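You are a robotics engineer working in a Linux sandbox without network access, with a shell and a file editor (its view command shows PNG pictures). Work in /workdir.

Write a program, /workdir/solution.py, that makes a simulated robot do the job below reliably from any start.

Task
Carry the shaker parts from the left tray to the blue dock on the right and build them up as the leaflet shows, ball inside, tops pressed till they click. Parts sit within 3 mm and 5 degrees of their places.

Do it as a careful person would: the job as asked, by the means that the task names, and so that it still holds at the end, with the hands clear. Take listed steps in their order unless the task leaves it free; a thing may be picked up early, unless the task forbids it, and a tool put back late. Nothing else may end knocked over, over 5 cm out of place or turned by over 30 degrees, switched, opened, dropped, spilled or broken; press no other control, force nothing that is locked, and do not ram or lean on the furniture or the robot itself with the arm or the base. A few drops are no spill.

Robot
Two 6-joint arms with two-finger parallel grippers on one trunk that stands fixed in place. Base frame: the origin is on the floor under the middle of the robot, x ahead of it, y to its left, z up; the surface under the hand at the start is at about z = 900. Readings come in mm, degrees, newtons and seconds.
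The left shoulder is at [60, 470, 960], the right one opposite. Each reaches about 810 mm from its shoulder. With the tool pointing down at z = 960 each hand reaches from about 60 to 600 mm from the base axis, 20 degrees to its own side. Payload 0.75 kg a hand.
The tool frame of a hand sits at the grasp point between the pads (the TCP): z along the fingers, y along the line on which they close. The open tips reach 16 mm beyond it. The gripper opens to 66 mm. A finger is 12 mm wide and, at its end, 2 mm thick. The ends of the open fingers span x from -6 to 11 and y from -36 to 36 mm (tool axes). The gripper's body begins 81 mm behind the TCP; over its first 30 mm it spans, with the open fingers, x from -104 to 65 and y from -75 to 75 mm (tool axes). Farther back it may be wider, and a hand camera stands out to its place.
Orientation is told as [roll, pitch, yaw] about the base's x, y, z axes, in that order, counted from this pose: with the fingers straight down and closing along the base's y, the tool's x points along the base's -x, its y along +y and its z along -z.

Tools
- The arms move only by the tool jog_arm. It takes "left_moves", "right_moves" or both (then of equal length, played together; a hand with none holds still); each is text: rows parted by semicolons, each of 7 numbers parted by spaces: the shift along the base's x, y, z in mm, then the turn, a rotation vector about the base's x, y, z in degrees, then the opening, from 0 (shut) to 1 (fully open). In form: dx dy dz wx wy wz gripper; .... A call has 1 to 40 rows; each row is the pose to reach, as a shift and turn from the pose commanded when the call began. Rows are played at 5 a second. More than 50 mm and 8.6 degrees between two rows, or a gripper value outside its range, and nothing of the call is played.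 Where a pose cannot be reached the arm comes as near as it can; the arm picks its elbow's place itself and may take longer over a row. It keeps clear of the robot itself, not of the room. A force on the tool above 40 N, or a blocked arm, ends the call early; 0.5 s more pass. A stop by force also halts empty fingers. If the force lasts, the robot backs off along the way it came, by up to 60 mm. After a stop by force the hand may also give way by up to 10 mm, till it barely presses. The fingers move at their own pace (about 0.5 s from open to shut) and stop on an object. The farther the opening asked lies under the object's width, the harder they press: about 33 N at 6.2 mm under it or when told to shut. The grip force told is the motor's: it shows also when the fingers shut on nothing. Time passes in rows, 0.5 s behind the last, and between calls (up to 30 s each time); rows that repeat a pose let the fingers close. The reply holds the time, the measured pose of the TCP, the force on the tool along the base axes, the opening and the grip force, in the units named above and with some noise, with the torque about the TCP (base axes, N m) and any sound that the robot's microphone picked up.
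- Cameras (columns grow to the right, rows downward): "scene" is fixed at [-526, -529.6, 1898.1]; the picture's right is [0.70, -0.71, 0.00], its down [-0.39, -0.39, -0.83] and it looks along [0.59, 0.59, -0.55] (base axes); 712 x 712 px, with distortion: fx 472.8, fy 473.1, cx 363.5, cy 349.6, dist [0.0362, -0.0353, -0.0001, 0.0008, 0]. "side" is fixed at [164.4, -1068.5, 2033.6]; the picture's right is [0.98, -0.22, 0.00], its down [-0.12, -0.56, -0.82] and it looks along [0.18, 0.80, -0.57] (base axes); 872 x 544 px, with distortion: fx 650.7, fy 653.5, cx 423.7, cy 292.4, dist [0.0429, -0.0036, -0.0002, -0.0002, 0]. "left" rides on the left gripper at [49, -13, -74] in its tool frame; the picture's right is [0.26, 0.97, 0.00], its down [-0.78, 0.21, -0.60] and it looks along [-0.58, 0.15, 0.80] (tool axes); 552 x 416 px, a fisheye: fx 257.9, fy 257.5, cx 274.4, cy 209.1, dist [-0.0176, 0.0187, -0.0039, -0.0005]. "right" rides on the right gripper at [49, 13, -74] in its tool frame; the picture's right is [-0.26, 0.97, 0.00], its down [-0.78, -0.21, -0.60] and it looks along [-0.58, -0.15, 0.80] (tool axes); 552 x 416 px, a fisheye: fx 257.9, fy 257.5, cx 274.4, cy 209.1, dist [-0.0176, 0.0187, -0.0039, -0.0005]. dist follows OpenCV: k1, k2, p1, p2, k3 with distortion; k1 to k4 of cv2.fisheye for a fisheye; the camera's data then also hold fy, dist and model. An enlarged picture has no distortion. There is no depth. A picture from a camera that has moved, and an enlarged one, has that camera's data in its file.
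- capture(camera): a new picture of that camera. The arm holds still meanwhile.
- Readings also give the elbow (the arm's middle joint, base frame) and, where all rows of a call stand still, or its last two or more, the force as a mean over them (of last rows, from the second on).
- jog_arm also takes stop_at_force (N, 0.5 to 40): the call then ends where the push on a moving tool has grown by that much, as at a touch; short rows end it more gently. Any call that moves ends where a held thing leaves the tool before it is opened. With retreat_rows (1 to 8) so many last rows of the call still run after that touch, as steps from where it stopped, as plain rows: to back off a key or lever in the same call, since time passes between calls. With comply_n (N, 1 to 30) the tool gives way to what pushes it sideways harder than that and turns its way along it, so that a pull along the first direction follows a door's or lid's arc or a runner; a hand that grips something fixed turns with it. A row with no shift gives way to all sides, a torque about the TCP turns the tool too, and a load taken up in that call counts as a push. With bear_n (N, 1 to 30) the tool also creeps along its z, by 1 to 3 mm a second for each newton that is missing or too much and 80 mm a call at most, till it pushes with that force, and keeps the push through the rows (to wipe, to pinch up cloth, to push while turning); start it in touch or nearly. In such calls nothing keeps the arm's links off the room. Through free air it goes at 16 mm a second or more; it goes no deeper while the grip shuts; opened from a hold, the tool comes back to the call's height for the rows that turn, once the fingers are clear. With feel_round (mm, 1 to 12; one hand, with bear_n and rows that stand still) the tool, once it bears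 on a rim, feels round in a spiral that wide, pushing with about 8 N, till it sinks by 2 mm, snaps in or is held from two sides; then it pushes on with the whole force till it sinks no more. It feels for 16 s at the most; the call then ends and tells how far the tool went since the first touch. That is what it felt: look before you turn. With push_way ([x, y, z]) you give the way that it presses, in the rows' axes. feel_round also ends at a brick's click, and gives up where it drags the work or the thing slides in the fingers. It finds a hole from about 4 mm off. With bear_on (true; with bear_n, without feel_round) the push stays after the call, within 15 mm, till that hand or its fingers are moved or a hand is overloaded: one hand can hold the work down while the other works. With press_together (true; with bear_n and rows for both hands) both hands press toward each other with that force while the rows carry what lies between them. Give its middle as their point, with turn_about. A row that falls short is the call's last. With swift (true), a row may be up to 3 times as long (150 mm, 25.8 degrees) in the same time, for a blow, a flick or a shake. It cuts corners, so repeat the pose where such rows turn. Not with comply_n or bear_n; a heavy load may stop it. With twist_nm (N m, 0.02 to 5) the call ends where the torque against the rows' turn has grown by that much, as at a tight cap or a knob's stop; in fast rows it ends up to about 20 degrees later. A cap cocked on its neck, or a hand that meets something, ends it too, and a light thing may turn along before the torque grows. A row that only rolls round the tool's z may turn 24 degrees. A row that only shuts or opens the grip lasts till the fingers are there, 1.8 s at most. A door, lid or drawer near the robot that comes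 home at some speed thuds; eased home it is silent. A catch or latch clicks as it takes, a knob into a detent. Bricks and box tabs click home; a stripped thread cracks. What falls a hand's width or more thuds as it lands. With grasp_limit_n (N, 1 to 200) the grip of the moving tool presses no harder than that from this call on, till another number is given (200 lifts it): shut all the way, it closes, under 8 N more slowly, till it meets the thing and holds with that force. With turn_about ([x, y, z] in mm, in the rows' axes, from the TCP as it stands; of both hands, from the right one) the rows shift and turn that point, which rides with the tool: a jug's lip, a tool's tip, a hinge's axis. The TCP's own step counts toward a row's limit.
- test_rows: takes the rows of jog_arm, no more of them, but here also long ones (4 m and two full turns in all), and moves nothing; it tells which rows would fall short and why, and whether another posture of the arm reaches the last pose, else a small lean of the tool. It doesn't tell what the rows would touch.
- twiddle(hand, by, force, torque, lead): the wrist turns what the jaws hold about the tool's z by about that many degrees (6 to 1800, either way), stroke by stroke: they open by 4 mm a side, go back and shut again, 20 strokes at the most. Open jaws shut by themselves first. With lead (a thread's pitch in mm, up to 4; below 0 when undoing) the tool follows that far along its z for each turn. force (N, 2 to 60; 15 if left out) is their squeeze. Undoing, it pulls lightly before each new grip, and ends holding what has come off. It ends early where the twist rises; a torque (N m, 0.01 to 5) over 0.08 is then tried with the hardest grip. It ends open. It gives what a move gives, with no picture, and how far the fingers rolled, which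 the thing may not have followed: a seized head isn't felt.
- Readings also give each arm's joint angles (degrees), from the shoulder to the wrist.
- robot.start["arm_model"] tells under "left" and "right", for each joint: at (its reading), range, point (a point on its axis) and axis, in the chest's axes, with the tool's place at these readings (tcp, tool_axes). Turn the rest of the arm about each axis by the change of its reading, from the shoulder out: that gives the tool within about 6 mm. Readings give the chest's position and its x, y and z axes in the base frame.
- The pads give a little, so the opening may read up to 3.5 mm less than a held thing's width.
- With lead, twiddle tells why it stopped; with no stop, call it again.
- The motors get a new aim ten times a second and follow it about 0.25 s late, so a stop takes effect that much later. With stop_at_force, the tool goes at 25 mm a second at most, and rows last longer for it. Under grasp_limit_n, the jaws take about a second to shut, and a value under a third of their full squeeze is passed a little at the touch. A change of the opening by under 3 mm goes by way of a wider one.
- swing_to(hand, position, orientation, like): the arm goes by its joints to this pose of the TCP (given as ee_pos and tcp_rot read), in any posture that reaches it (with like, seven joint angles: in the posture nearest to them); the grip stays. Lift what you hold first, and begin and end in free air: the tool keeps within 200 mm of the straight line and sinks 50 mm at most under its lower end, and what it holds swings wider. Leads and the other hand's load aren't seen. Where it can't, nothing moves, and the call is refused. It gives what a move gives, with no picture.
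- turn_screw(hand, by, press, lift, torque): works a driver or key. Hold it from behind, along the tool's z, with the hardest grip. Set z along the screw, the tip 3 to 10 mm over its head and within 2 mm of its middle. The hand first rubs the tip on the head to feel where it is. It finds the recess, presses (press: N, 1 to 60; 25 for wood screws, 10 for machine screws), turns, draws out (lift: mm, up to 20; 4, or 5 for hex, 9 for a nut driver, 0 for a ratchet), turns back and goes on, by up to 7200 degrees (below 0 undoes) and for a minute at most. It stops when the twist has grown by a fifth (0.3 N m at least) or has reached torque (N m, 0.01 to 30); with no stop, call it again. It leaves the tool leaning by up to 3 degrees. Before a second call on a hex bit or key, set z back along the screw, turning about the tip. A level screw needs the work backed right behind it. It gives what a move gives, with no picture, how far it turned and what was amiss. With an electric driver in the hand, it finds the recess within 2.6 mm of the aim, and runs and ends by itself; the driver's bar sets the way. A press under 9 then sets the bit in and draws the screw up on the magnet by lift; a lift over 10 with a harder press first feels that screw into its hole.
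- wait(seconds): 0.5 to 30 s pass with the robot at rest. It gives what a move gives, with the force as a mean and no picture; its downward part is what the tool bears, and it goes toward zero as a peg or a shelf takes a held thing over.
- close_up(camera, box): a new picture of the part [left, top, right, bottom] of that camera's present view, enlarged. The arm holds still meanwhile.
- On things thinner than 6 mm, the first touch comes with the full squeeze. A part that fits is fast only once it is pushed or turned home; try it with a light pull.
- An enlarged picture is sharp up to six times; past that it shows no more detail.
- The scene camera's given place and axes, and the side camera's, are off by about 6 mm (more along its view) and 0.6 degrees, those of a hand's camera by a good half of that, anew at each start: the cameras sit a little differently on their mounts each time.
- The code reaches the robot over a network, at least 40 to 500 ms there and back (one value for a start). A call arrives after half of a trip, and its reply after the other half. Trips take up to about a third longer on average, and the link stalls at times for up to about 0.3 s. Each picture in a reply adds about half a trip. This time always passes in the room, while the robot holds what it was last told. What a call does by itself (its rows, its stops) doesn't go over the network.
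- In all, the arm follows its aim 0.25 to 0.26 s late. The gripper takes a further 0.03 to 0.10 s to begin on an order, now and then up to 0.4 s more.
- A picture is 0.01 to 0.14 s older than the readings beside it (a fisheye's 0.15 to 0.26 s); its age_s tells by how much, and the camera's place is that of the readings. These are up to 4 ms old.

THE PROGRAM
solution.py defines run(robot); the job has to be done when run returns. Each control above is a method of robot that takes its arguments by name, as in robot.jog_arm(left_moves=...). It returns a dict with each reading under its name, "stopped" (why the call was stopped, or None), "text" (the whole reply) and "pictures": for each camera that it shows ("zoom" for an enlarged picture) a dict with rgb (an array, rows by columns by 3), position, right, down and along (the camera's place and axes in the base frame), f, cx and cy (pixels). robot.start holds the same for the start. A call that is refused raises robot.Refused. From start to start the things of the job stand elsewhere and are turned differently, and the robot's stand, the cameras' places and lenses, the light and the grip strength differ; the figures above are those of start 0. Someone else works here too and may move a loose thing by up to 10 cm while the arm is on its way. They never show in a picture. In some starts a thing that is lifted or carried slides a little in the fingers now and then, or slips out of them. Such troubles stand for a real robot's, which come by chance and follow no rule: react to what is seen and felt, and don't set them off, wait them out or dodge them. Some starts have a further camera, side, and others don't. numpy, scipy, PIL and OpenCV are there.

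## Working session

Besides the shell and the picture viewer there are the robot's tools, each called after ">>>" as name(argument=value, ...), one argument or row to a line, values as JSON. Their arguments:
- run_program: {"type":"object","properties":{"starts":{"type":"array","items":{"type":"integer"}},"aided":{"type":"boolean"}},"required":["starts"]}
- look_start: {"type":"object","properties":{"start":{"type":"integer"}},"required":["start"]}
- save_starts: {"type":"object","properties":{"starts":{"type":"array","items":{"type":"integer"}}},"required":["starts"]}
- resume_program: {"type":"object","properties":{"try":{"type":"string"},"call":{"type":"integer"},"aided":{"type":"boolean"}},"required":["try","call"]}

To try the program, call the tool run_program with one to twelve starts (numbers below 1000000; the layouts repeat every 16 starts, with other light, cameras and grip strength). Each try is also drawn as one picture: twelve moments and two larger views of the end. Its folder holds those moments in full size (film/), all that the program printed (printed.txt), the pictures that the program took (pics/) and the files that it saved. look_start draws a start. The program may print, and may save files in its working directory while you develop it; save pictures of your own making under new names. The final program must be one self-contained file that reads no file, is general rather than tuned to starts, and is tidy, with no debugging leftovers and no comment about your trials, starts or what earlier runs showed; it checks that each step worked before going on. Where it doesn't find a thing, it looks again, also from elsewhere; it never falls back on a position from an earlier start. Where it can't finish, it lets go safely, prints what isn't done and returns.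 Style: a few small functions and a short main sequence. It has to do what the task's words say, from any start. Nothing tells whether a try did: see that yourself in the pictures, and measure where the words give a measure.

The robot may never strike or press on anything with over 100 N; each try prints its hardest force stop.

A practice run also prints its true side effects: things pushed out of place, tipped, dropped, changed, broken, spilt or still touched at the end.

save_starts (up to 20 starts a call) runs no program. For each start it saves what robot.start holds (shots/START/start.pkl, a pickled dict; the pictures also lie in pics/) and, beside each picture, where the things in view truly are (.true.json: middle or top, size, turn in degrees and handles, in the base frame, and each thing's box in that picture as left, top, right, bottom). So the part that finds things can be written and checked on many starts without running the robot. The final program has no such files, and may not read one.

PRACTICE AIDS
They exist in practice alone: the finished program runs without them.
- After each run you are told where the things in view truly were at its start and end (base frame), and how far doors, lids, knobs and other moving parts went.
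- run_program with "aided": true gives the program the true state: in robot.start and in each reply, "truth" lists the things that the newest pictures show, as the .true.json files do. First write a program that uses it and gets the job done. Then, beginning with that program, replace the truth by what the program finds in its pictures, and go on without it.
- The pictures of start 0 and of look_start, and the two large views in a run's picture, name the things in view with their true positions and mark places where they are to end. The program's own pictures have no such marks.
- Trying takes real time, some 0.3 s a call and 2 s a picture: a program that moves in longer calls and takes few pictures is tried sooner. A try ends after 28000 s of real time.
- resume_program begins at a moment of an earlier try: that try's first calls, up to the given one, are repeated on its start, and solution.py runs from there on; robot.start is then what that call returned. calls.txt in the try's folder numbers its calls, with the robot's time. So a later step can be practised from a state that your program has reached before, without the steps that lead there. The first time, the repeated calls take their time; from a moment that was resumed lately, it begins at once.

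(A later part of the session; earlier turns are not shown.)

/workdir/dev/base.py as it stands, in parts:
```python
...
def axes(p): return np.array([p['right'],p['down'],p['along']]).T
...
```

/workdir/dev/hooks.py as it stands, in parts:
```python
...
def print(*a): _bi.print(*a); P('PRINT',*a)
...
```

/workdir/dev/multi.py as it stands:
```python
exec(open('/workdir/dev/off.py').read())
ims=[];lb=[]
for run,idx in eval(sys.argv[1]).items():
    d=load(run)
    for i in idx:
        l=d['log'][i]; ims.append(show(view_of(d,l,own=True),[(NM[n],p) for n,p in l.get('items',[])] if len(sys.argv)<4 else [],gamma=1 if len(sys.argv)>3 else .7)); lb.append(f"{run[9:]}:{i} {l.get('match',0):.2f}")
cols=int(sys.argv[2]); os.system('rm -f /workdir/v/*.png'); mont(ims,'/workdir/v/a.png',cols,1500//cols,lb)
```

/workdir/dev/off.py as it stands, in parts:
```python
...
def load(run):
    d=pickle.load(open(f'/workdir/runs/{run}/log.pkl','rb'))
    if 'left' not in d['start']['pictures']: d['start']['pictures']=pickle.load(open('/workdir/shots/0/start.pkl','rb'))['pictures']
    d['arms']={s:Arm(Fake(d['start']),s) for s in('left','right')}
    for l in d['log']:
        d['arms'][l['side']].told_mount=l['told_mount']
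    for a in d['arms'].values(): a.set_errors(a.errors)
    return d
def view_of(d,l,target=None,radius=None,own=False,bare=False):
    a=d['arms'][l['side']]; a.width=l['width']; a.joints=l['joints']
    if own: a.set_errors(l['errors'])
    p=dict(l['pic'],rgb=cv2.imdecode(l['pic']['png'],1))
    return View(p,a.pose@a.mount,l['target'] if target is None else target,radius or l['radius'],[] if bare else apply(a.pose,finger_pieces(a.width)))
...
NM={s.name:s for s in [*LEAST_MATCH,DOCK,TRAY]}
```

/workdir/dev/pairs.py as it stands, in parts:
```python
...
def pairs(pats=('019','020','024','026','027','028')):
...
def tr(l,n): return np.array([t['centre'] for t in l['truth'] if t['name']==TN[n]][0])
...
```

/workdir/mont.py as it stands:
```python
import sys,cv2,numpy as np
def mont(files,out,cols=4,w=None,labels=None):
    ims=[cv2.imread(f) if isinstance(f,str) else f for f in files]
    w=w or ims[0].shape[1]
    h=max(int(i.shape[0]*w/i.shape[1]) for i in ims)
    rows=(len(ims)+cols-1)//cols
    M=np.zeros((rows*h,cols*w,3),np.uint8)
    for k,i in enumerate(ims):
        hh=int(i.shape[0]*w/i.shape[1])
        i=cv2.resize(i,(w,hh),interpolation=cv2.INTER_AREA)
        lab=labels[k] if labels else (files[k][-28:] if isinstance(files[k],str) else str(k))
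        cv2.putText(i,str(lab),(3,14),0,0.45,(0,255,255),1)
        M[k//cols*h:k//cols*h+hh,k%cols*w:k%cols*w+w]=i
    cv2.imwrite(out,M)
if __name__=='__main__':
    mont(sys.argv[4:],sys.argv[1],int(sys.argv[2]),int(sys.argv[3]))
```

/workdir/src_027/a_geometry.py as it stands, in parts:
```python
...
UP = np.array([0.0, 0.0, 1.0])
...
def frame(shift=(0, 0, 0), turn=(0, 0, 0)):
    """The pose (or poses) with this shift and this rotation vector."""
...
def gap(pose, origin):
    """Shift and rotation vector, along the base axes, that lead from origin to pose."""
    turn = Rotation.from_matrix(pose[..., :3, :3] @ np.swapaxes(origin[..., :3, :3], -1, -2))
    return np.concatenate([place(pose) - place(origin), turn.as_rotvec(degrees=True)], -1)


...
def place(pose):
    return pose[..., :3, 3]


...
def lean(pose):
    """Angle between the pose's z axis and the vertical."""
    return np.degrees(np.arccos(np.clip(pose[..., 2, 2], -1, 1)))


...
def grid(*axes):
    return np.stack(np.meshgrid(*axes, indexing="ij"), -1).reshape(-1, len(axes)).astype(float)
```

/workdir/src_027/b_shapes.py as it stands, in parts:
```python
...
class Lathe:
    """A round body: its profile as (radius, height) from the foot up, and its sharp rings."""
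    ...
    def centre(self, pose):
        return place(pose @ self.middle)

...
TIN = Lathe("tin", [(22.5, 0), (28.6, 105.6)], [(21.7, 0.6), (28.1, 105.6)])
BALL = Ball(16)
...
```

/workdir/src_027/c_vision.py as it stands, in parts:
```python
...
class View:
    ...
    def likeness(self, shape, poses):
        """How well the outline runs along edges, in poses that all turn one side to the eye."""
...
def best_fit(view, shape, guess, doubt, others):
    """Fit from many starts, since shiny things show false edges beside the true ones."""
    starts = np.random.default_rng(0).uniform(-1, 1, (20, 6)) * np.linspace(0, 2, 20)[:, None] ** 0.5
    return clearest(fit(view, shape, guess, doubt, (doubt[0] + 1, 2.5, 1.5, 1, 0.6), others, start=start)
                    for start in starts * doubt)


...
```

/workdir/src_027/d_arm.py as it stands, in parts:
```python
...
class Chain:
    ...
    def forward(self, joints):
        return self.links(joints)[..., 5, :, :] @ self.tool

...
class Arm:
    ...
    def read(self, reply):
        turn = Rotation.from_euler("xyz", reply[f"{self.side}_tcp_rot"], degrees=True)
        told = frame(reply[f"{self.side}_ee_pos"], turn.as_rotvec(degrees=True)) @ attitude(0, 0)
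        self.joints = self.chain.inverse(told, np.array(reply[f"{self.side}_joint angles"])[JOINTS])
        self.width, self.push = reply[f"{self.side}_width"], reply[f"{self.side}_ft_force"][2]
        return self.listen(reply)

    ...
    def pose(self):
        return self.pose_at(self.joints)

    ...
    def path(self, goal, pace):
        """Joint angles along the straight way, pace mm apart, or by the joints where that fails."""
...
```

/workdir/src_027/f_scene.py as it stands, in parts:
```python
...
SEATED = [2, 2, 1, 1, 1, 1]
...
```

>>> resume_program(
  try="024_start323",
  call=350,
  aided=true,
)

```text
start 323: the program ran to its end; ended at 497 s after 28 calls; force stops 0; side effects: sk strainer is still touched; picture: runs/029_start323/film.png
truly, at the start (base frame, mm): shaker tin middle [252.0, 371.0, 953.0], turned -40.0 degrees; chilling ball middle [361.0, 292.0, 920.0], turned -59.0 degrees; copper jigger middle [431.0, -8.0, 935.0], turned 92.0 degrees; strainer top middle [288.0, 87.0, 930.0], turned -110.0 degrees; shaker cap middle [362.0, 66.0, 915.0], turned -100.0 degrees; drying tray middle [341.0, 177.0, 906.0], turned -89.0 degrees; plastic cup middle [350.0, 410.0, 944.0], turned -90.0 degrees; plastic cup middle [460.0, 410.0, 944.0], turned 10.0 degrees; plastic cup middle [310.0, 510.0, 944.0], turned 60.0 degrees; lane three send button middle [557.0, -130.0, 902.0], slid to -0.0 (shut 0.0, open 2.0); plastic cup middle [420.0, 500.0, 944.0], turned -40.0 degrees; lane two send button middle [571.0, 102.0, 902.0], slid to -0.0 (shut 0.0, open 2.0); lane one send button middle [600.0, 336.0, 902.0], slid to -0.0 (shut 0.0, open 2.0)
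truly, at the end (base frame, mm): shaker tin middle [371.0, -438.0, 969.0], turned 176.0 degrees; chilling ball middle [370.0, -438.0, 936.0], turned 98.0 degrees; copper jigger middle [431.0, -8.0, 935.0], turned 92.0 degrees; strainer top middle [371.0, -438.0, 1040.0], turned 177.0 degrees; shaker cap middle [362.0, 66.0, 915.0], turned -100.0 degrees; shaker dock middle [370.0, -470.0, 920.0], turned -90.0 degrees; lane four send button middle [561.0, -362.0, 902.0], slid to -0.0 (shut 0.0, open 2.0); plastic cup middle [310.0, 510.0, 944.0], turned 60.0 degrees; plastic cup middle [350.0, 410.0, 944.0], turned -90.0 degrees; lane five send button middle [579.0, -594.0, 902.0], slid to -0.0 (shut 0.0, open 2.0); plastic cup middle [420.0, 500.0, 944.0], turned -40.0 degrees; tall glass middle [350.0, 640.0, 975.0], turned -90.0 degrees; plastic cup middle [460.0, 410.0, 944.0], turned 10.0 degrees; lid middle [530.0, 650.0, 1129.0], turned -70.0 degrees; lane three send button middle [557.0, -130.0, 902.0], slid to -0.0 (shut 0.0, open 2.0); drying tray middle [341.0, 177.0, 906.0], turned -89.0 degrees
truly, parts that move: lane three send button slides from 0 (shut) to 2 (open) mm: -0 at the start, -0 to -0 on the way, -0 at the end; lane two send button slides from 0 (shut) to 2 (open) mm: -0 at the start, -0 to -0 on the way, -0 at the end; lane one send button slides from 0 (shut) to 2 (open) mm: -0 at the start, -0 to -0 on the way, -0 at the end; lane four send button slides from 0 (shut) to 2 (open) mm: -0 at the start, -0 to -0 on the way, -0 at the end; lane five send button slides from 0 (shut) to 2 (open) mm: -0 at the start, -0 to -0 on the way, -0 at the end
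```

```bash
cd /workdir; d=$(ls -dt runs/* | head -1); echo $d; cat $d/out.txt
```

```text
runs/029_start323
[4] 351 [ 369.8 -438.4 1088.5] [ 370.  -438.4 1087.8] 2.6 (369, -438, 936, 1) (371, -438, 969, 0) (372, -437, 1055, 1)
[6] 352 [ 369.1 -438.6 1085.5] [ 369.4 -438.8 1085. ] 2.0 (369, -438, 936, 1) (371, -438, 969, 0) (371, -437, 1052, 1)
[8] 353 [ 369.5 -439.  1084.3] [ 369.7 -439.2 1084.5] 2.6 (369, -438, 936, 1) (371, -438, 969, 0) (371, -437, 1051, 1)
[10] 354 [ 369.1 -438.7 1082.8] [ 369.6 -439.9 1083. ] 2.4 (369, -438, 936, 1) (371, -438, 969, 0) (371, -437, 1049, 1)
[12] 355 [ 368.9 -438.9 1081.1] [ 369.5 -439.9 1081.5] 2.4 (369, -438, 936, 1) (371, -438, 969, 0) (371, -437, 1047, 1)
[14] 356 [ 369.5 -438.9 1079.9] [ 369.5 -439.5 1080.6] 3.3 (369, -438, 936, 1) (371, -438, 969, 0) (371, -437, 1046, 1)
[16] 357 [ 369.6 -439.  1079.5] [ 369.9 -439.6 1079. ] 2.5 (369, -438, 936, 1) (371, -438, 969, 0) (371, -437, 1046, 1)
[18] 358 [ 369.5 -438.8 1077.6] [ 369.1 -438.9 1076.5] 2.2 (369, -438, 936, 2) (371, -438, 969, 0) (371, -437, 1044, 1)
[20] 359 [ 369.2 -438.9 1075.3] [ 369.4 -438.2 1076. ] 2.3 (370, -438, 936, 3) (371, -438, 969, 0) (371, -437, 1042, 1)
[22] 360 [ 369.8 -439.2 1074.6] [ 369.4 -438.9 1074.4] 4.7 (370, -438, 936, 3) (371, -438, 969, 1) (372, -437, 1041, 1)
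[24] 361 [ 370.4 -439.2 1074. ] [ 369.9 -439.4 1074.3] 5.2 (370, -438, 936, 4) (371, -438, 969, 0) (372, -437, 1040, 0)
[26] 362 [ 369.9 -439.7 1073.7] [ 370.  -439.5 1073.9] 7.2 (370, -438, 936, 3) (371, -438, 969, 0) (371, -438, 1040, 0)
[28] 363 [ 370.  -439.7 1073.6] [ 370.1 -439.6 1073.5] 8.1 (370, -438, 936, 3) (371, -438, 969, 0) (371, -438, 1040, 0)
[28] real 35 cpu 1 pictures 0
```

```bash
cd /workdir && python - <<'E'
exec(open('/workdir/dev/off.py').read())
d=load('024_start323'); a=d['arms']['right']; print(a.chain.points[[0,1,4]],a.chain.axes[[0,3,5]])
for p in d['plays']:
    if 341<=p['call']<=363 and p['side']=='right': print(p['call'],p['aim'],p['q'],gap(a.chain.forward(p['q']),a.chain.forward(p['aim'])).round(1))
E
```

```text
[[  60.1 -470.1  911.8]
 [  60.1 -470.1  959.9]
 [ 287.9  -44.5 1313.7]] [[ 0.    0.    1.  ]
 [ 0.42  0.78  0.46]
 [-0.01 -0.01 -1.  ]]
341 [  7.5  -23.04 106.33  -1.62  75.17   7.92] [  6.14 -22.04 105.52  -0.35  76.18   6.08] [ 1.7 -2.9 -1.6  0.5  1.3  0.5]
344 [  8.13 -23.67 109.36  -1.93  72.43   9.19] [  6.61 -22.68 108.44  -0.48  73.48   7.12] [ 1.8 -3.2 -0.8  0.5  1.3  0.5]
345 [  8.16 -23.69 109.66  -1.93  72.04   9.21] [  6.65 -22.73 108.58  -0.51  73.29   7.15] [ 1.6 -3.3  0.1  0.5  1.3  0.5]
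346 [  8.18 -23.71 109.96  -1.94  71.67   9.22] [  6.98 -22.65 108.99  -0.72  72.92   7.54] [ 1.4 -2.3 -1.1  0.4  1.4  0.4]
347 [  8.1  -23.73 110.26  -1.94  71.33   9.24] [  6.97 -22.71 109.2   -0.97  72.59   7.88] [ 1.6 -2.7 -0.3  0.3  1.3  0.2]
348 [  8.09 -23.74 110.56  -1.95  71.05   9.25] [  7.03 -22.72 109.57  -1.08  72.35   7.97] [ 1.3 -2.8 -0.8  0.2  1.4  0.1]
349 [  8.09 -23.75 110.86  -1.96  70.72   9.27] [  7.13 -22.81 109.88  -1.08  71.92   8.16] [ 1.3 -2.2 -0.3  0.3  1.2  0.1]
350 [  8.04 -23.77 111.16  -1.96  70.43   9.29] [  7.11 -22.81 110.06  -1.07  71.73   8.14] [ 1.4 -2.   0.2  0.3  1.2  0.1]
351 [  7.99 -23.78 111.45  -1.97  70.15   9.31] [  7.16 -22.82 110.37  -1.11  71.34   8.2 ] [ 1.7 -1.5  0.3  0.3  1.1  0.2]
352 [  7.93 -23.79 111.75  -1.97  69.92   9.33] [  7.14 -22.83 110.86  -1.18  71.07   8.22] [ 1.2 -1.6 -0.9  0.2  1.3  0.2]
353 [  7.9  -23.8  112.04  -1.98  69.6    9.35] [  7.04 -22.79 110.92  -1.14  70.96   8.11] [ 1.3 -1.8  0.   0.2  1.3  0.3]
354 [  7.91 -23.8  112.33  -1.98  69.31   9.36] [  6.87 -22.83 111.24  -1.08  70.68   7.95] [ 1.2 -2.5  0.   0.2  1.3  0.3]
355 [  7.97 -23.81 112.62  -1.99  68.99   9.38] [  6.87 -22.86 111.55  -1.08  70.4    7.96] [ 1.1 -2.9 -0.   0.2  1.4  0.2]
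356 [  8.04 -23.81 112.91  -2.    68.66   9.4 ] [  6.98 -22.91 111.79  -1.14  70.12   8.07] [ 1.  -2.9  0.5  0.2  1.3  0.1]
357 [  8.07 -23.82 113.2   -2.    68.34   9.42] [  6.96 -22.91 112.11  -1.15  69.69   8.06] [ 1.2 -3.2  0.4  0.2  1.2  0.1]
358 [  8.11 -23.82 113.49  -2.01  68.07   9.44] [  7.12 -22.92 112.56  -1.19  69.47   8.24] [ 0.5 -2.7 -0.6  0.2  1.4  0.1]
359 [  8.08 -23.82 113.78  -2.02  67.69   9.46] [  7.31 -22.97 112.74  -1.29  69.14   8.44] [ 0.5 -1.8  0.3  0.2  1.3  0.1]
360 [  7.99 -23.82 114.06  -2.02  67.38   9.48] [  7.09 -23.   113.07  -1.14  68.82   8.28] [ 0.3 -2.   0.1  0.3  1.3  0.2]
361 [  7.95 -23.81 114.35  -2.03  67.04   9.5 ] [  6.75 -23.17 113.33  -0.79  68.29   7.92] [ 0.8 -2.5  1.5  0.5  1.   0.2]
362 [  7.98 -23.81 114.63  -2.04  66.79   9.51] [  6.75 -23.27 113.53  -0.82  67.99   7.92] [ 1.  -2.7  2.6  0.5  0.8  0.2]
363 [  8.02 -23.81 114.91  -2.04  66.55   9.53] [  6.74 -23.38 113.74  -0.85  67.69   7.92] [ 1.3 -3.   3.8  0.5  0.5  0.2]
```

```bash
cd /workdir && cat > dev/vario.py <<'E'
exec(open('/workdir/dev/off.py').read())
for r in sorted(glob.glob('/workdir/runs/02[4-7]_start*')):
    if '025_' in r: continue
    d=load(os.path.basename(r)); a=d['arms']['right']; seqs=[]; cur=[]
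    for p in d['plays']:
        if p['side']=='right' and p['stack'][:2]==['nudge','land'] and p['push']<5: cur.append([*gap(a.chain.forward(p['q']),a.chain.forward(p['aim'])),*place(p['pose'])[:2]])
        elif cur: seqs.append(np.array(cur[3:-2])); cur=[]
    seqs=[s for s in seqs if len(s)>6]
    V=[np.concatenate([s[k:]-s[:-k] for s in seqs]).std(0)/2**.5 for k in(1,2,5)]
    print(r[-12:],*[v[:3] for v in V],V[0][3:6],'pos',np.concatenate([s[:,6:]-s[:,6:].mean(0) for s in seqs]).std(0))
E
python dev/vario.py
```

```text
024_start320 [0.21 0.16 0.48] [0.31 0.23 0.55] [0.41 0.36 0.83] [0.03 0.06 0.04] pos [0.33 0.33]
024_start321 [0.19 0.16 0.7 ] [0.24 0.24 0.86] [0.43 0.47 1.09] [0.04 0.06 0.04] pos [0.32 0.28]
024_start322 [0.23 0.16 0.48] [0.33 0.24 0.63] [0.38 0.37 0.96] [0.05 0.06 0.04] pos [0.37 0.22]
024_start323 [0.25 0.21 0.45] [0.23 0.31 0.5 ] [0.27 0.39 0.68] [0.04 0.06 0.05] pos [0.26 0.36]
024_start324 [0.28 0.19 0.51] [0.36 0.29 0.64] [0.45 0.48 0.59] [0.05 0.06 0.07] pos [0.4  0.29]
024_start325 [0.23 0.24 0.46] [0.3  0.38 0.54] [0.34 0.57 0.61] [0.02 0.05 0.06] pos [0.3  0.45]
024_start326 [0.2  0.11 0.39] [0.25 0.17 0.5 ] [0.33 0.32 0.7 ] [0.03 0.05 0.03] pos [0.28 0.19]
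024_start327 [0.25 0.15 0.54] [0.33 0.25 0.69] [0.49 0.41 0.94] [0.02 0.06 0.05] pos [0.34 0.43]
026_start328 [0.26 0.22 0.39] [0.35 0.37 0.43] [0.41 0.52 0.6 ] [0.06 0.06 0.07] pos [0.35 0.45]
027_start329 [0.25 0.2  0.5 ] [0.39 0.33 0.69] [0.65 0.6  1.01] [0.04 0.07 0.05] pos [0.43 0.39]
027_start330 [0.24 0.19 0.54] [0.35 0.28 0.47] [0.39 0.47 0.64] [0.02 0.08 0.03] pos [0.37 0.42]
027_start331 [0.18 0.17 0.4 ] [0.19 0.24 0.51] [0.23 0.44 0.76] [0.03 0.05 0.03] pos [0.28 0.26]
027_start332 [0.25 0.19 0.47] [0.34 0.23 0.55] [0.45 0.4  0.66] [0.02 0.07 0.06] pos [0.51 0.31]
027_start333 [0.19 0.18 0.6 ] [0.25 0.26 0.64] [0.41 0.45 0.99] [0.03 0.05 0.04] pos [0.3 0.3]
027_start334 [0.2  0.15 0.52] [0.28 0.25 0.67] [0.37 0.36 0.87] [0.04 0.05 0.05] pos [0.34 0.28]
027_start335 [0.22 0.18 0.41] [0.29 0.3  0.47] [0.22 0.53 0.47] [0.02 0.05 0.05] pos [0.28 0.27]
```

```bash
cd /workdir && python dev/multi.py "{'019_start5':[81],'020_start11':[105],'027_start329':[106],'024_start320':[90],'024_start327':[113],'024_start323':[91],'024_start326':[94],'027_start332':[65,66,47,48,49]}" 4
```

```text
(no output)
```

View /workdir/v/a.png

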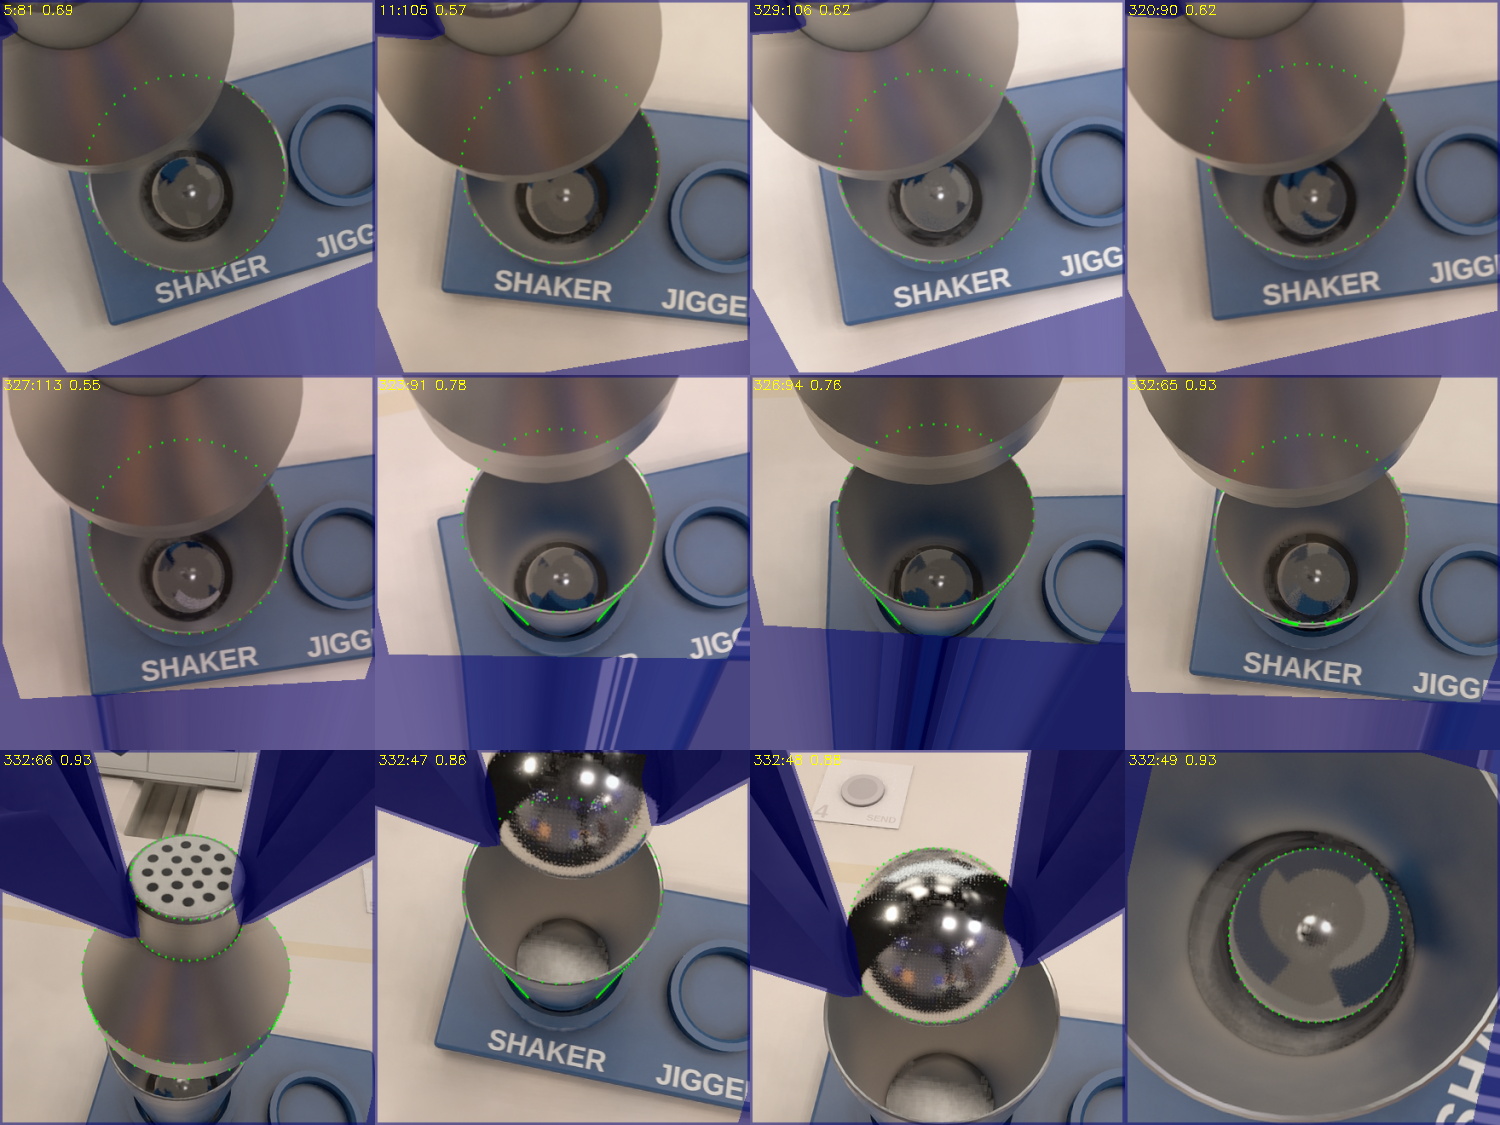

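```bash
cd /workdir && cat > dev/rim.py <<'E'
__name__='x'
exec(open('/workdir/dev/pairs.py').read())
V={}
for r,d,i,a,b in pairs():
    n=b['items'][0][0]
    if n=='cap': continue
    V.setdefault(r,{})[n]=(view_of(d,a,own=True),a,view_of(d,b,own=True),b)
V={r:v for r,v in V.items() if len(v)==2}
for rings in [[28.1],[28.4],[28.6],[28.8],[27.6,28.6],[27.4,28.4],[27.8,28.6]]:
    T=Lathe("tin", [(22.5, 0), (28.6, 105.6)], [(21.7, 0.6)]+[(x,105.6) for x in rings]); R=[]
    for r,v in V.items():
        row=[]; tops=[]
        for n in('ball','strainer'):
            va,a,vb,b=v[n]; s=best_fit(va,T,a['guess'],SEATED,[(NM[k],p) for k,p in a['others']]); top=place(s.pose@frame(UP*105.6)); tops.append(top)
            row+=[s.match,top[2],*(NM[n].centre(b['items'][0][1])-tr(b,n)-top+tr(a,'tin'))[:2]]
        R.append(row+list(tops[1]-tops[0]))
    print(rings,np.mean(R,0),'\n   sd',np.std(R,0))
E
python dev/rim.py
```

```text
[28.1] [   0.83 1022.3     1.11    0.07    0.78 1022.33    0.08   -0.21    0.2     0.23    0.02] 
   sd [0.04 0.58 0.92 0.76 0.13 0.59 0.49 0.61 0.68 0.47 0.09]
[28.4] [   0.83 1022.3     0.97    0.04    0.76 1022.24   -0.08   -0.35    0.22    0.35   -0.05] 
   sd [0.07 0.5  0.83 0.72 0.13 0.61 0.56 0.62 0.71 0.49 0.36]
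[28.6] [   0.77 1022.15    0.91    0.08    0.73 1022.24   -0.19   -0.36    0.27    0.4     0.09] 
   sd [0.08 0.54 0.8  0.76 0.14 0.61 0.57 0.64 0.8  0.53 0.35]
[28.8] [   0.71 1022.07    0.86    0.03    0.7  1022.26   -0.5    -0.44    0.53    0.43    0.19] 
   sd [0.08 0.59 0.87 0.84 0.13 0.61 0.66 0.66 0.75 0.62 0.29]
[27.6, 28.6] [   0.79 1021.94    0.98    0.02    0.77 1022.23    0.18   -0.26   -0.03    0.23    0.28] 
   sd [0.07 0.64 1.04 0.72 0.07 0.61 0.45 0.51 0.59 0.38 0.36]
[27.4, 28.4] [   0.82 1022.28    1.12    0.07    0.77 1022.31    0.32   -0.16   -0.03    0.19    0.02] 
   sd [0.06 0.4  0.92 0.68 0.06 0.53 0.4  0.46 0.47 0.27 0.36]
[27.8, 28.6] [   0.78 1022.02    0.85   -0.06    0.79 1022.28   -0.03   -0.19    0.05    0.09    0.26] 
   sd [0.04 0.62 1.04 0.67 0.08 0.6  0.45 0.49 0.46 0.31 0.34]
```

```bash
cd /workdir && cat > dev/rim2.py <<'E'
__name__='x'
exec(open('/workdir/dev/pairs.py').read())
V={}
for r,d,i,a,b in pairs():
    n=b['items'][0][0]
    if n=='cap': continue
    V.setdefault(r,{})[n]=(view_of(d,a,own=True),a,view_of(d,b,own=True),b,i)
V={r:v for r,v in V.items() if len(v)==2}
for rings in [[27.6,28.4],[27.7,28.5],[27.5,28.5]]:
    T=Lathe("tin", [(22.5, 0), (28.6, 105.6)], [(21.7, 0.6)]+[(x,105.6) for x in rings]); R=[]; Q=[]
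    for r,v in V.items():
        row=[]; tops=[]
        for n in('ball','strainer'):
            va,a,vb,b,i=v[n]; s=best_fit(va,T,a['guess'],SEATED,[(NM[k],p) for k,p in a['others']]); top=place(s.pose@frame(UP*105.6)); tops.append(top)
            row+=[s.match,top[2],*(NM[n].centre(b['items'][0][1])-tr(b,n)-top+tr(a,'tin'))[:2]]
            if n=='ball':
                s2=best_fit(vb,T,s.pose,SEATED,[(BALL,b['items'][0][1])]); t2=place(s2.pose@frame(UP*105.6))
        R.append(row+list(tops[1]-tops[0])+list(t2-tops[0])[:2])
        if rings[0]==27.5: print(r,v['ball'][4],np.array(R[-1])[[0,2,3,6,7,8,9,11,12]],'%.2f'%v['ball'][3]['match'],(BALL.centre(v['ball'][3]['items'][0][1])-tr(v['ball'][3],'ball'))[2].round(1))
    print(rings,np.mean(R,0),'\n   sd',np.std(R,0))
E
python dev/rim2.py
```

```text
[27.6, 28.4] [   0.83 1022.06    1.1    -0.      0.8  1022.29    0.2    -0.17    0.06    0.12    0.23    0.29    0.02] 
   sd [0.05 0.55 0.95 0.67 0.06 0.6  0.42 0.51 0.55 0.28 0.42 0.3  0.19]
[27.7, 28.5] [   0.81 1022.04    1.04   -0.02    0.81 1022.28    0.09   -0.17    0.12    0.11    0.24    0.38    0.03] 
   sd [0.06 0.6  1.03 0.64 0.08 0.6  0.39 0.49 0.47 0.27 0.34 0.4  0.17]
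019_start13 114 [ 0.71 -0.04 -0.01  0.45 -0.48  0.21  0.14  0.03  0.03] 0.94 0.4
019_start5 45 [ 0.81  0.21 -0.83  0.7  -0.87 -0.15  0.23  0.02 -0.04] 0.92 1.0
019_start7 79 [ 0.77  0.61  0.23 -0.13 -0.33  0.7   0.1   0.34 -0.1 ] 0.97 0.8
019_start9 163 [ 0.65  0.31 -0.75 -0.11 -0.81  0.74 -0.3  -0.65 -0.95] 0.90 1.5
020_start10 83 [ 0.78  2.02 -0.35 -0.61  0.54  1.31 -0.48  0.35 -0.15] 0.81 -1.3
020_start11 86 [ 0.82  1.39 -0.04  0.29 -0.06  0.24  0.05 -0.   -0.12] 0.76 -0.8
020_start12 76 [ 0.76  1.77  0.38  0.61 -0.5  -0.47  0.4   0.41  0.07] 0.87 -1.4
020_start14 75 [ 0.92 -0.31  0.53  1.04 -0.03 -0.35  0.21 -0.11  0.32] 0.89 0.8
020_start15 76 [ 0.72  2.19 -1.25  0.53 -0.52  0.18  0.41  0.44  0.26] 0.81 -1.4
020_start8 87 [ 0.67  1.83 -0.2   0.12 -1.06 -0.41  0.16  0.32 -0.37] 0.83 -1.8
024_start320 72 [ 0.78 -0.35 -0.15 -0.04 -0.14  0.24  0.58 -0.11  0.04] 0.91 0.5
024_start321 83 [ 0.87 -0.3   0.38  0.25 -0.18 -0.77 -0.39 -0.03 -0.03] 0.85 1.1
024_start322 73 [ 0.88  1.79  1.97  0.05  0.2  -0.63 -0.2   0.28 -0.07] 0.77 -1.8
024_start323 80 [ 0.7   1.32  0.51  0.23 -0.19  0.25  0.53  0.34  0.22] 0.87 -1.3
024_start324 83 [ 0.91  0.25 -0.86 -0.18  0.43 -0.22  0.6  -0.17 -0.13] 0.93 0.2
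024_start325 75 [ 0.89  0.86 -0.27  0.53 -0.38 -0.15  0.39  0.11 -0.09] 0.94 0.9
024_start326 83 [ 0.79  1.95  0.23  0.49 -0.1  -0.1   0.42  0.79  0.34] 0.91 -1.3
024_start327 90 [ 0.85  1.94  0.4   0.41 -0.03  0.18 -0.08 -0.03 -0.09] 0.80 -1.0
026_start328 88 [ 0.76  1.26 -0.42  0.8  -0.05 -0.57  0.09  0.35 -0.14] 0.90 -0.7
027_start329 49 [ 0.83 -0.26  0.26 -0.56  0.85  0.15  0.11 -0.04  0.02] 0.94 0.8
027_start330 58 [ 0.77  2.42 -0.69  0.54 -0.15 -0.75  0.19 -0.04 -0.14] 0.82 -0.7
027_start331 53 [ 0.8   0.5   0.56 -0.4  -0.1   0.25  0.32  0.61  0.43] 0.89 -1.1
027_start332 47 [ 0.85  2.03  1.78  0.43  0.59 -0.05  0.26  0.36  0.24] 0.88 -1.2
027_start333 62 [ 0.87 -0.12 -0.45  0.91  0.42 -0.56 -0.12 -0.17  0.16] 0.96 0.9
027_start334 54 [ 0.88  0.42 -0.05  0.57 -0.72  0.67  0.25  0.21  0.07] 0.96 0.4
027_start335 50 [ 0.77  2.11 -0.1  -0.12 -0.18  0.14  0.52  0.84 -0.14] 0.86 -1.4
028_start323 58 [ 0.76  2.09 -0.27 -0.28 -1.02  0.03  0.34  0.08  0.22] 0.85 -0.9
028_start332 60 [ 0.82  2.02 -0.41  0.87 -0.82 -0.85 -0.08  0.13 -0.25] 0.90 -1.3
[27.5, 28.5] [   0.8  1022.13    1.07    0.      0.76 1022.25    0.26   -0.2    -0.03    0.17    0.12    0.17   -0.01] 
   sd [0.07 0.6  0.93 0.69 0.08 0.58 0.44 0.48 0.5  0.28 0.47 0.31 0.26]
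```

```bash
cd /workdir && python dev/multi.py "{'020_start15':[77],'027_start330':[59],'027_start332':[48],'027_start333':[63],'024_start320':[73],'027_start335':[49]}" 3
```

```text
(no output)
```

View /workdir/v/a.png

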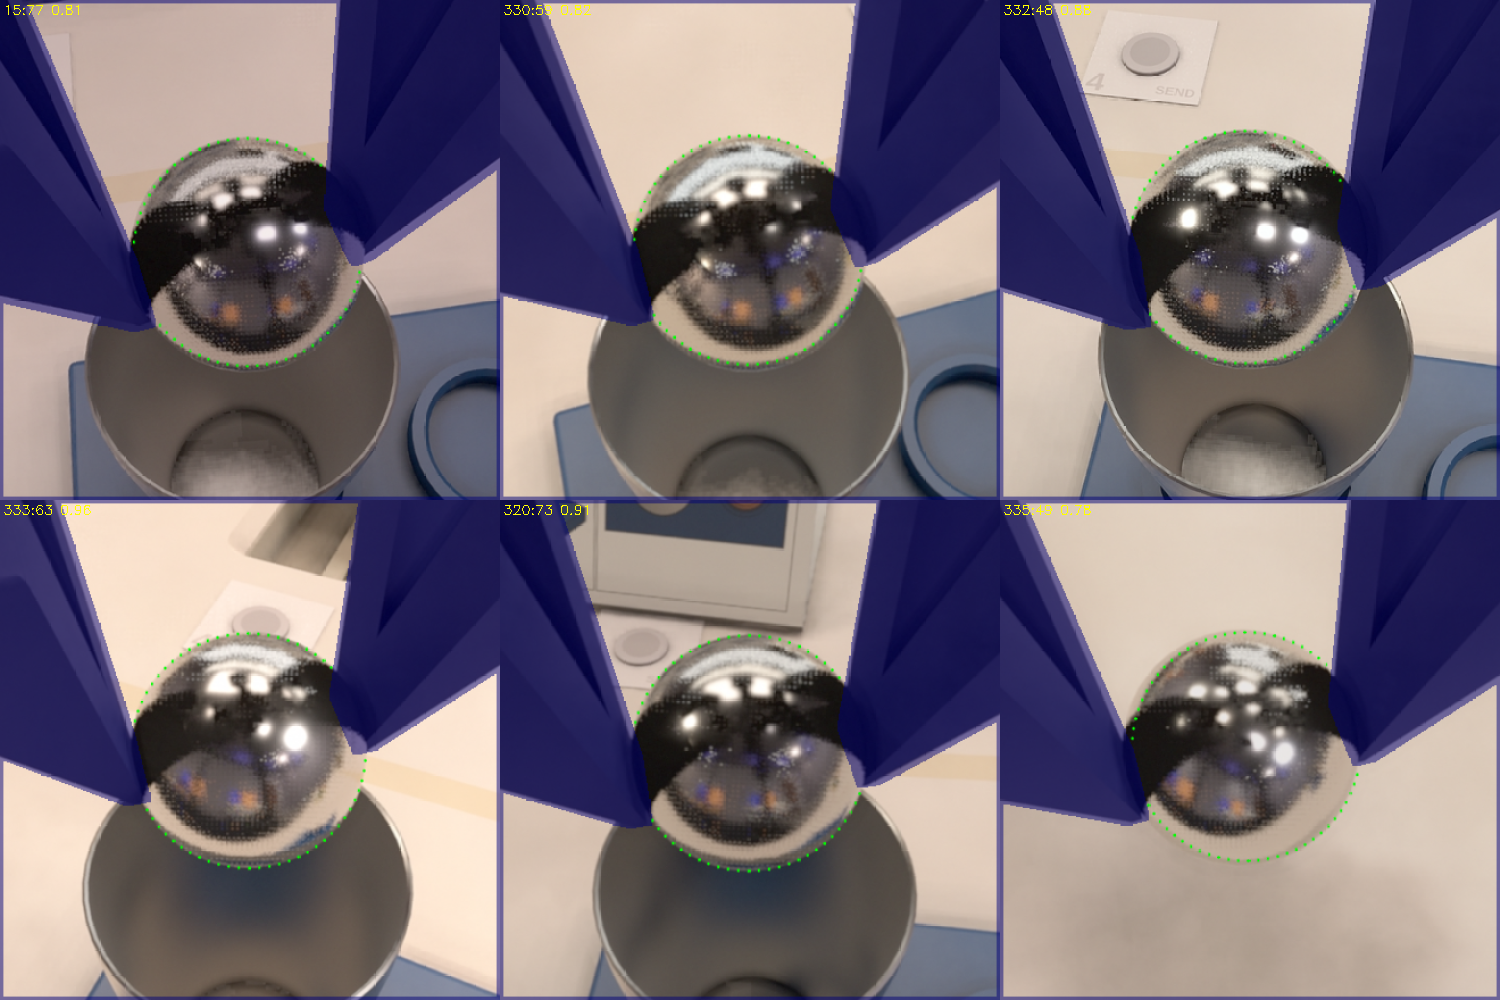

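```bash
cd /workdir && cat > dev/rim3.py <<'E'
exec(open('/workdir/dev/off.py').read())
T=Lathe("tin", [(22.5, 0), (28.6, 105.6)], [(21.7, 0.6),(27.7,105.6),(28.5,105.6)]); R={}
for pat in sys.argv[1:]:
  for r in sorted(glob.glob(f'/workdir/runs/{pat}_start*')):
    d=load(os.path.basename(r))
    for i,l in enumerate(d['log']):
        t=[o for o in l['truth'] or [] if o['name']=='shaker tin']
        if l.get('items') and l['items'][0][0]=='tin' and t:
            v=view_of(d,l,own=True); p=l['items'][0][1]; ok=norm(TIN.centre(p)-t[0]['centre'])<16
            o=[(NM[k],q) for k,q in l['others']]
            g,db=(l['guess'],l['doubt']) if abs(gap(p,l['guess'])[3:]).max()<2*l['doubt'][3] else (p,l['doubt'])
            s=best_fit(v,T,g,db,o); tag=[n for n in l['stack'] if n not in('sight','sightings','measure','remeasure')][0]
            R.setdefault((tag,bool(ok),bool(lean(p)>45)),[]).append((l['match'],s.match,norm(TIN.centre(s.pose-p))))
        elif l['stack'][:2]==['look','scan'] and t and t[0]['tilt']==0 and norm((l['target']-t[0]['centre'])[:2])<120 and i+1<len(d['log']):
            m=[x['items'][0][1] for x in d['log'][i+1:i+3] if x.get('items') and x['items'][0][0]=='tin' and x['match']>.56]
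            if m:
                v=view_of(d,l,own=True); P_=frame(grid([-2,.5,3],[-1.7,.8,3.3],[0]))@m[0]
                R.setdefault(('search',True,False),[]).append((v.likeness(TIN,P_).max(),v.likeness(T,P_).max(),0))
for k,v in sorted(R.items()): print(k,len(v),'mean',np.mean(v,0),'min',np.min(v,0),'p10',np.percentile(v,10,axis=0),'max',np.max(v,0))
E
time python dev/rim3.py 020 024 026 027
```

```text
('bring_over', True, False) 45 mean [0.8  0.81 0.38] min [0.55 0.61 0.07] p10 [0.61 0.74 0.14] max [0.93 0.93 1.38]
('check_hold', False, False) 2 mean [0.46 0.35 0.62] min [0.46 0.35 0.41] p10 [0.46 0.35 0.45] max [0.46 0.36 0.83]
('check_hold', True, False) 112 mean [0.87 0.8  0.47] min [0.45 0.31 0.05] p10 [0.79 0.71 0.14] max [0.98 0.92 4.73]
('check_hold', True, True) 1 mean [0.95 0.87 1.09] min [0.95 0.87 1.09] p10 [0.95 0.87 1.09] max [0.95 0.87 1.09]
('notice', False, False) 4 mean [0.45 0.39 0.86] min [0.4  0.33 0.18] p10 [0.41 0.33 0.18] max [0.5  0.54 2.85]
('notice', False, True) 2 mean [0.44 0.61 0.08] min [0.4  0.57 0.03] p10 [0.41 0.58 0.04] max [0.48 0.65 0.13]
('notice', True, False) 64 mean [0.79 0.77 0.68] min [0.57 0.51 0.25] p10 [0.69 0.66 0.32] max [0.92 0.95 4.12]
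('notice', True, True) 5 mean [0.71 0.63 1.14] min [0.56 0.52 0.4 ] p10 [0.6  0.53 0.43] max [0.9  0.74 3.37]
('pick', False, False) 5 mean [0.07 0.07 0.63] min [0.03 0.04 0.  ] p10 [0.03 0.04 0.13] max [0.13 0.1  1.12]
('pick', True, False) 142 mean [0.82 0.77 0.5 ] min [0.65 0.6  0.13] p10 [0.73 0.68 0.25] max [0.94 0.92 1.26]
('pick', True, True) 6 mean [0.87 0.82 0.81] min [0.81 0.77 0.26] p10 [0.82 0.78 0.33] max [0.98 0.89 1.51]
('search', True, False) 55 mean [0.74 0.75 0.  ] min [0.64 0.64 0.  ] p10 [0.69 0.69 0.  ] max [0.84 0.83 0.  ]
('seen_at_goal', True, False) 23 mean [0.82 0.78 0.77] min [0.7  0.67 0.19] p10 [0.77 0.73 0.23] max [0.91 0.87 2.6 ]
('shift', True, False) 21 mean [0.85 0.83 0.63] min [0.76 0.74 0.26] p10 [0.81 0.75 0.37] max [0.94 0.91 1.19]
real	2m52.775s
user	2m52.769s
sys	0m0.598s
```

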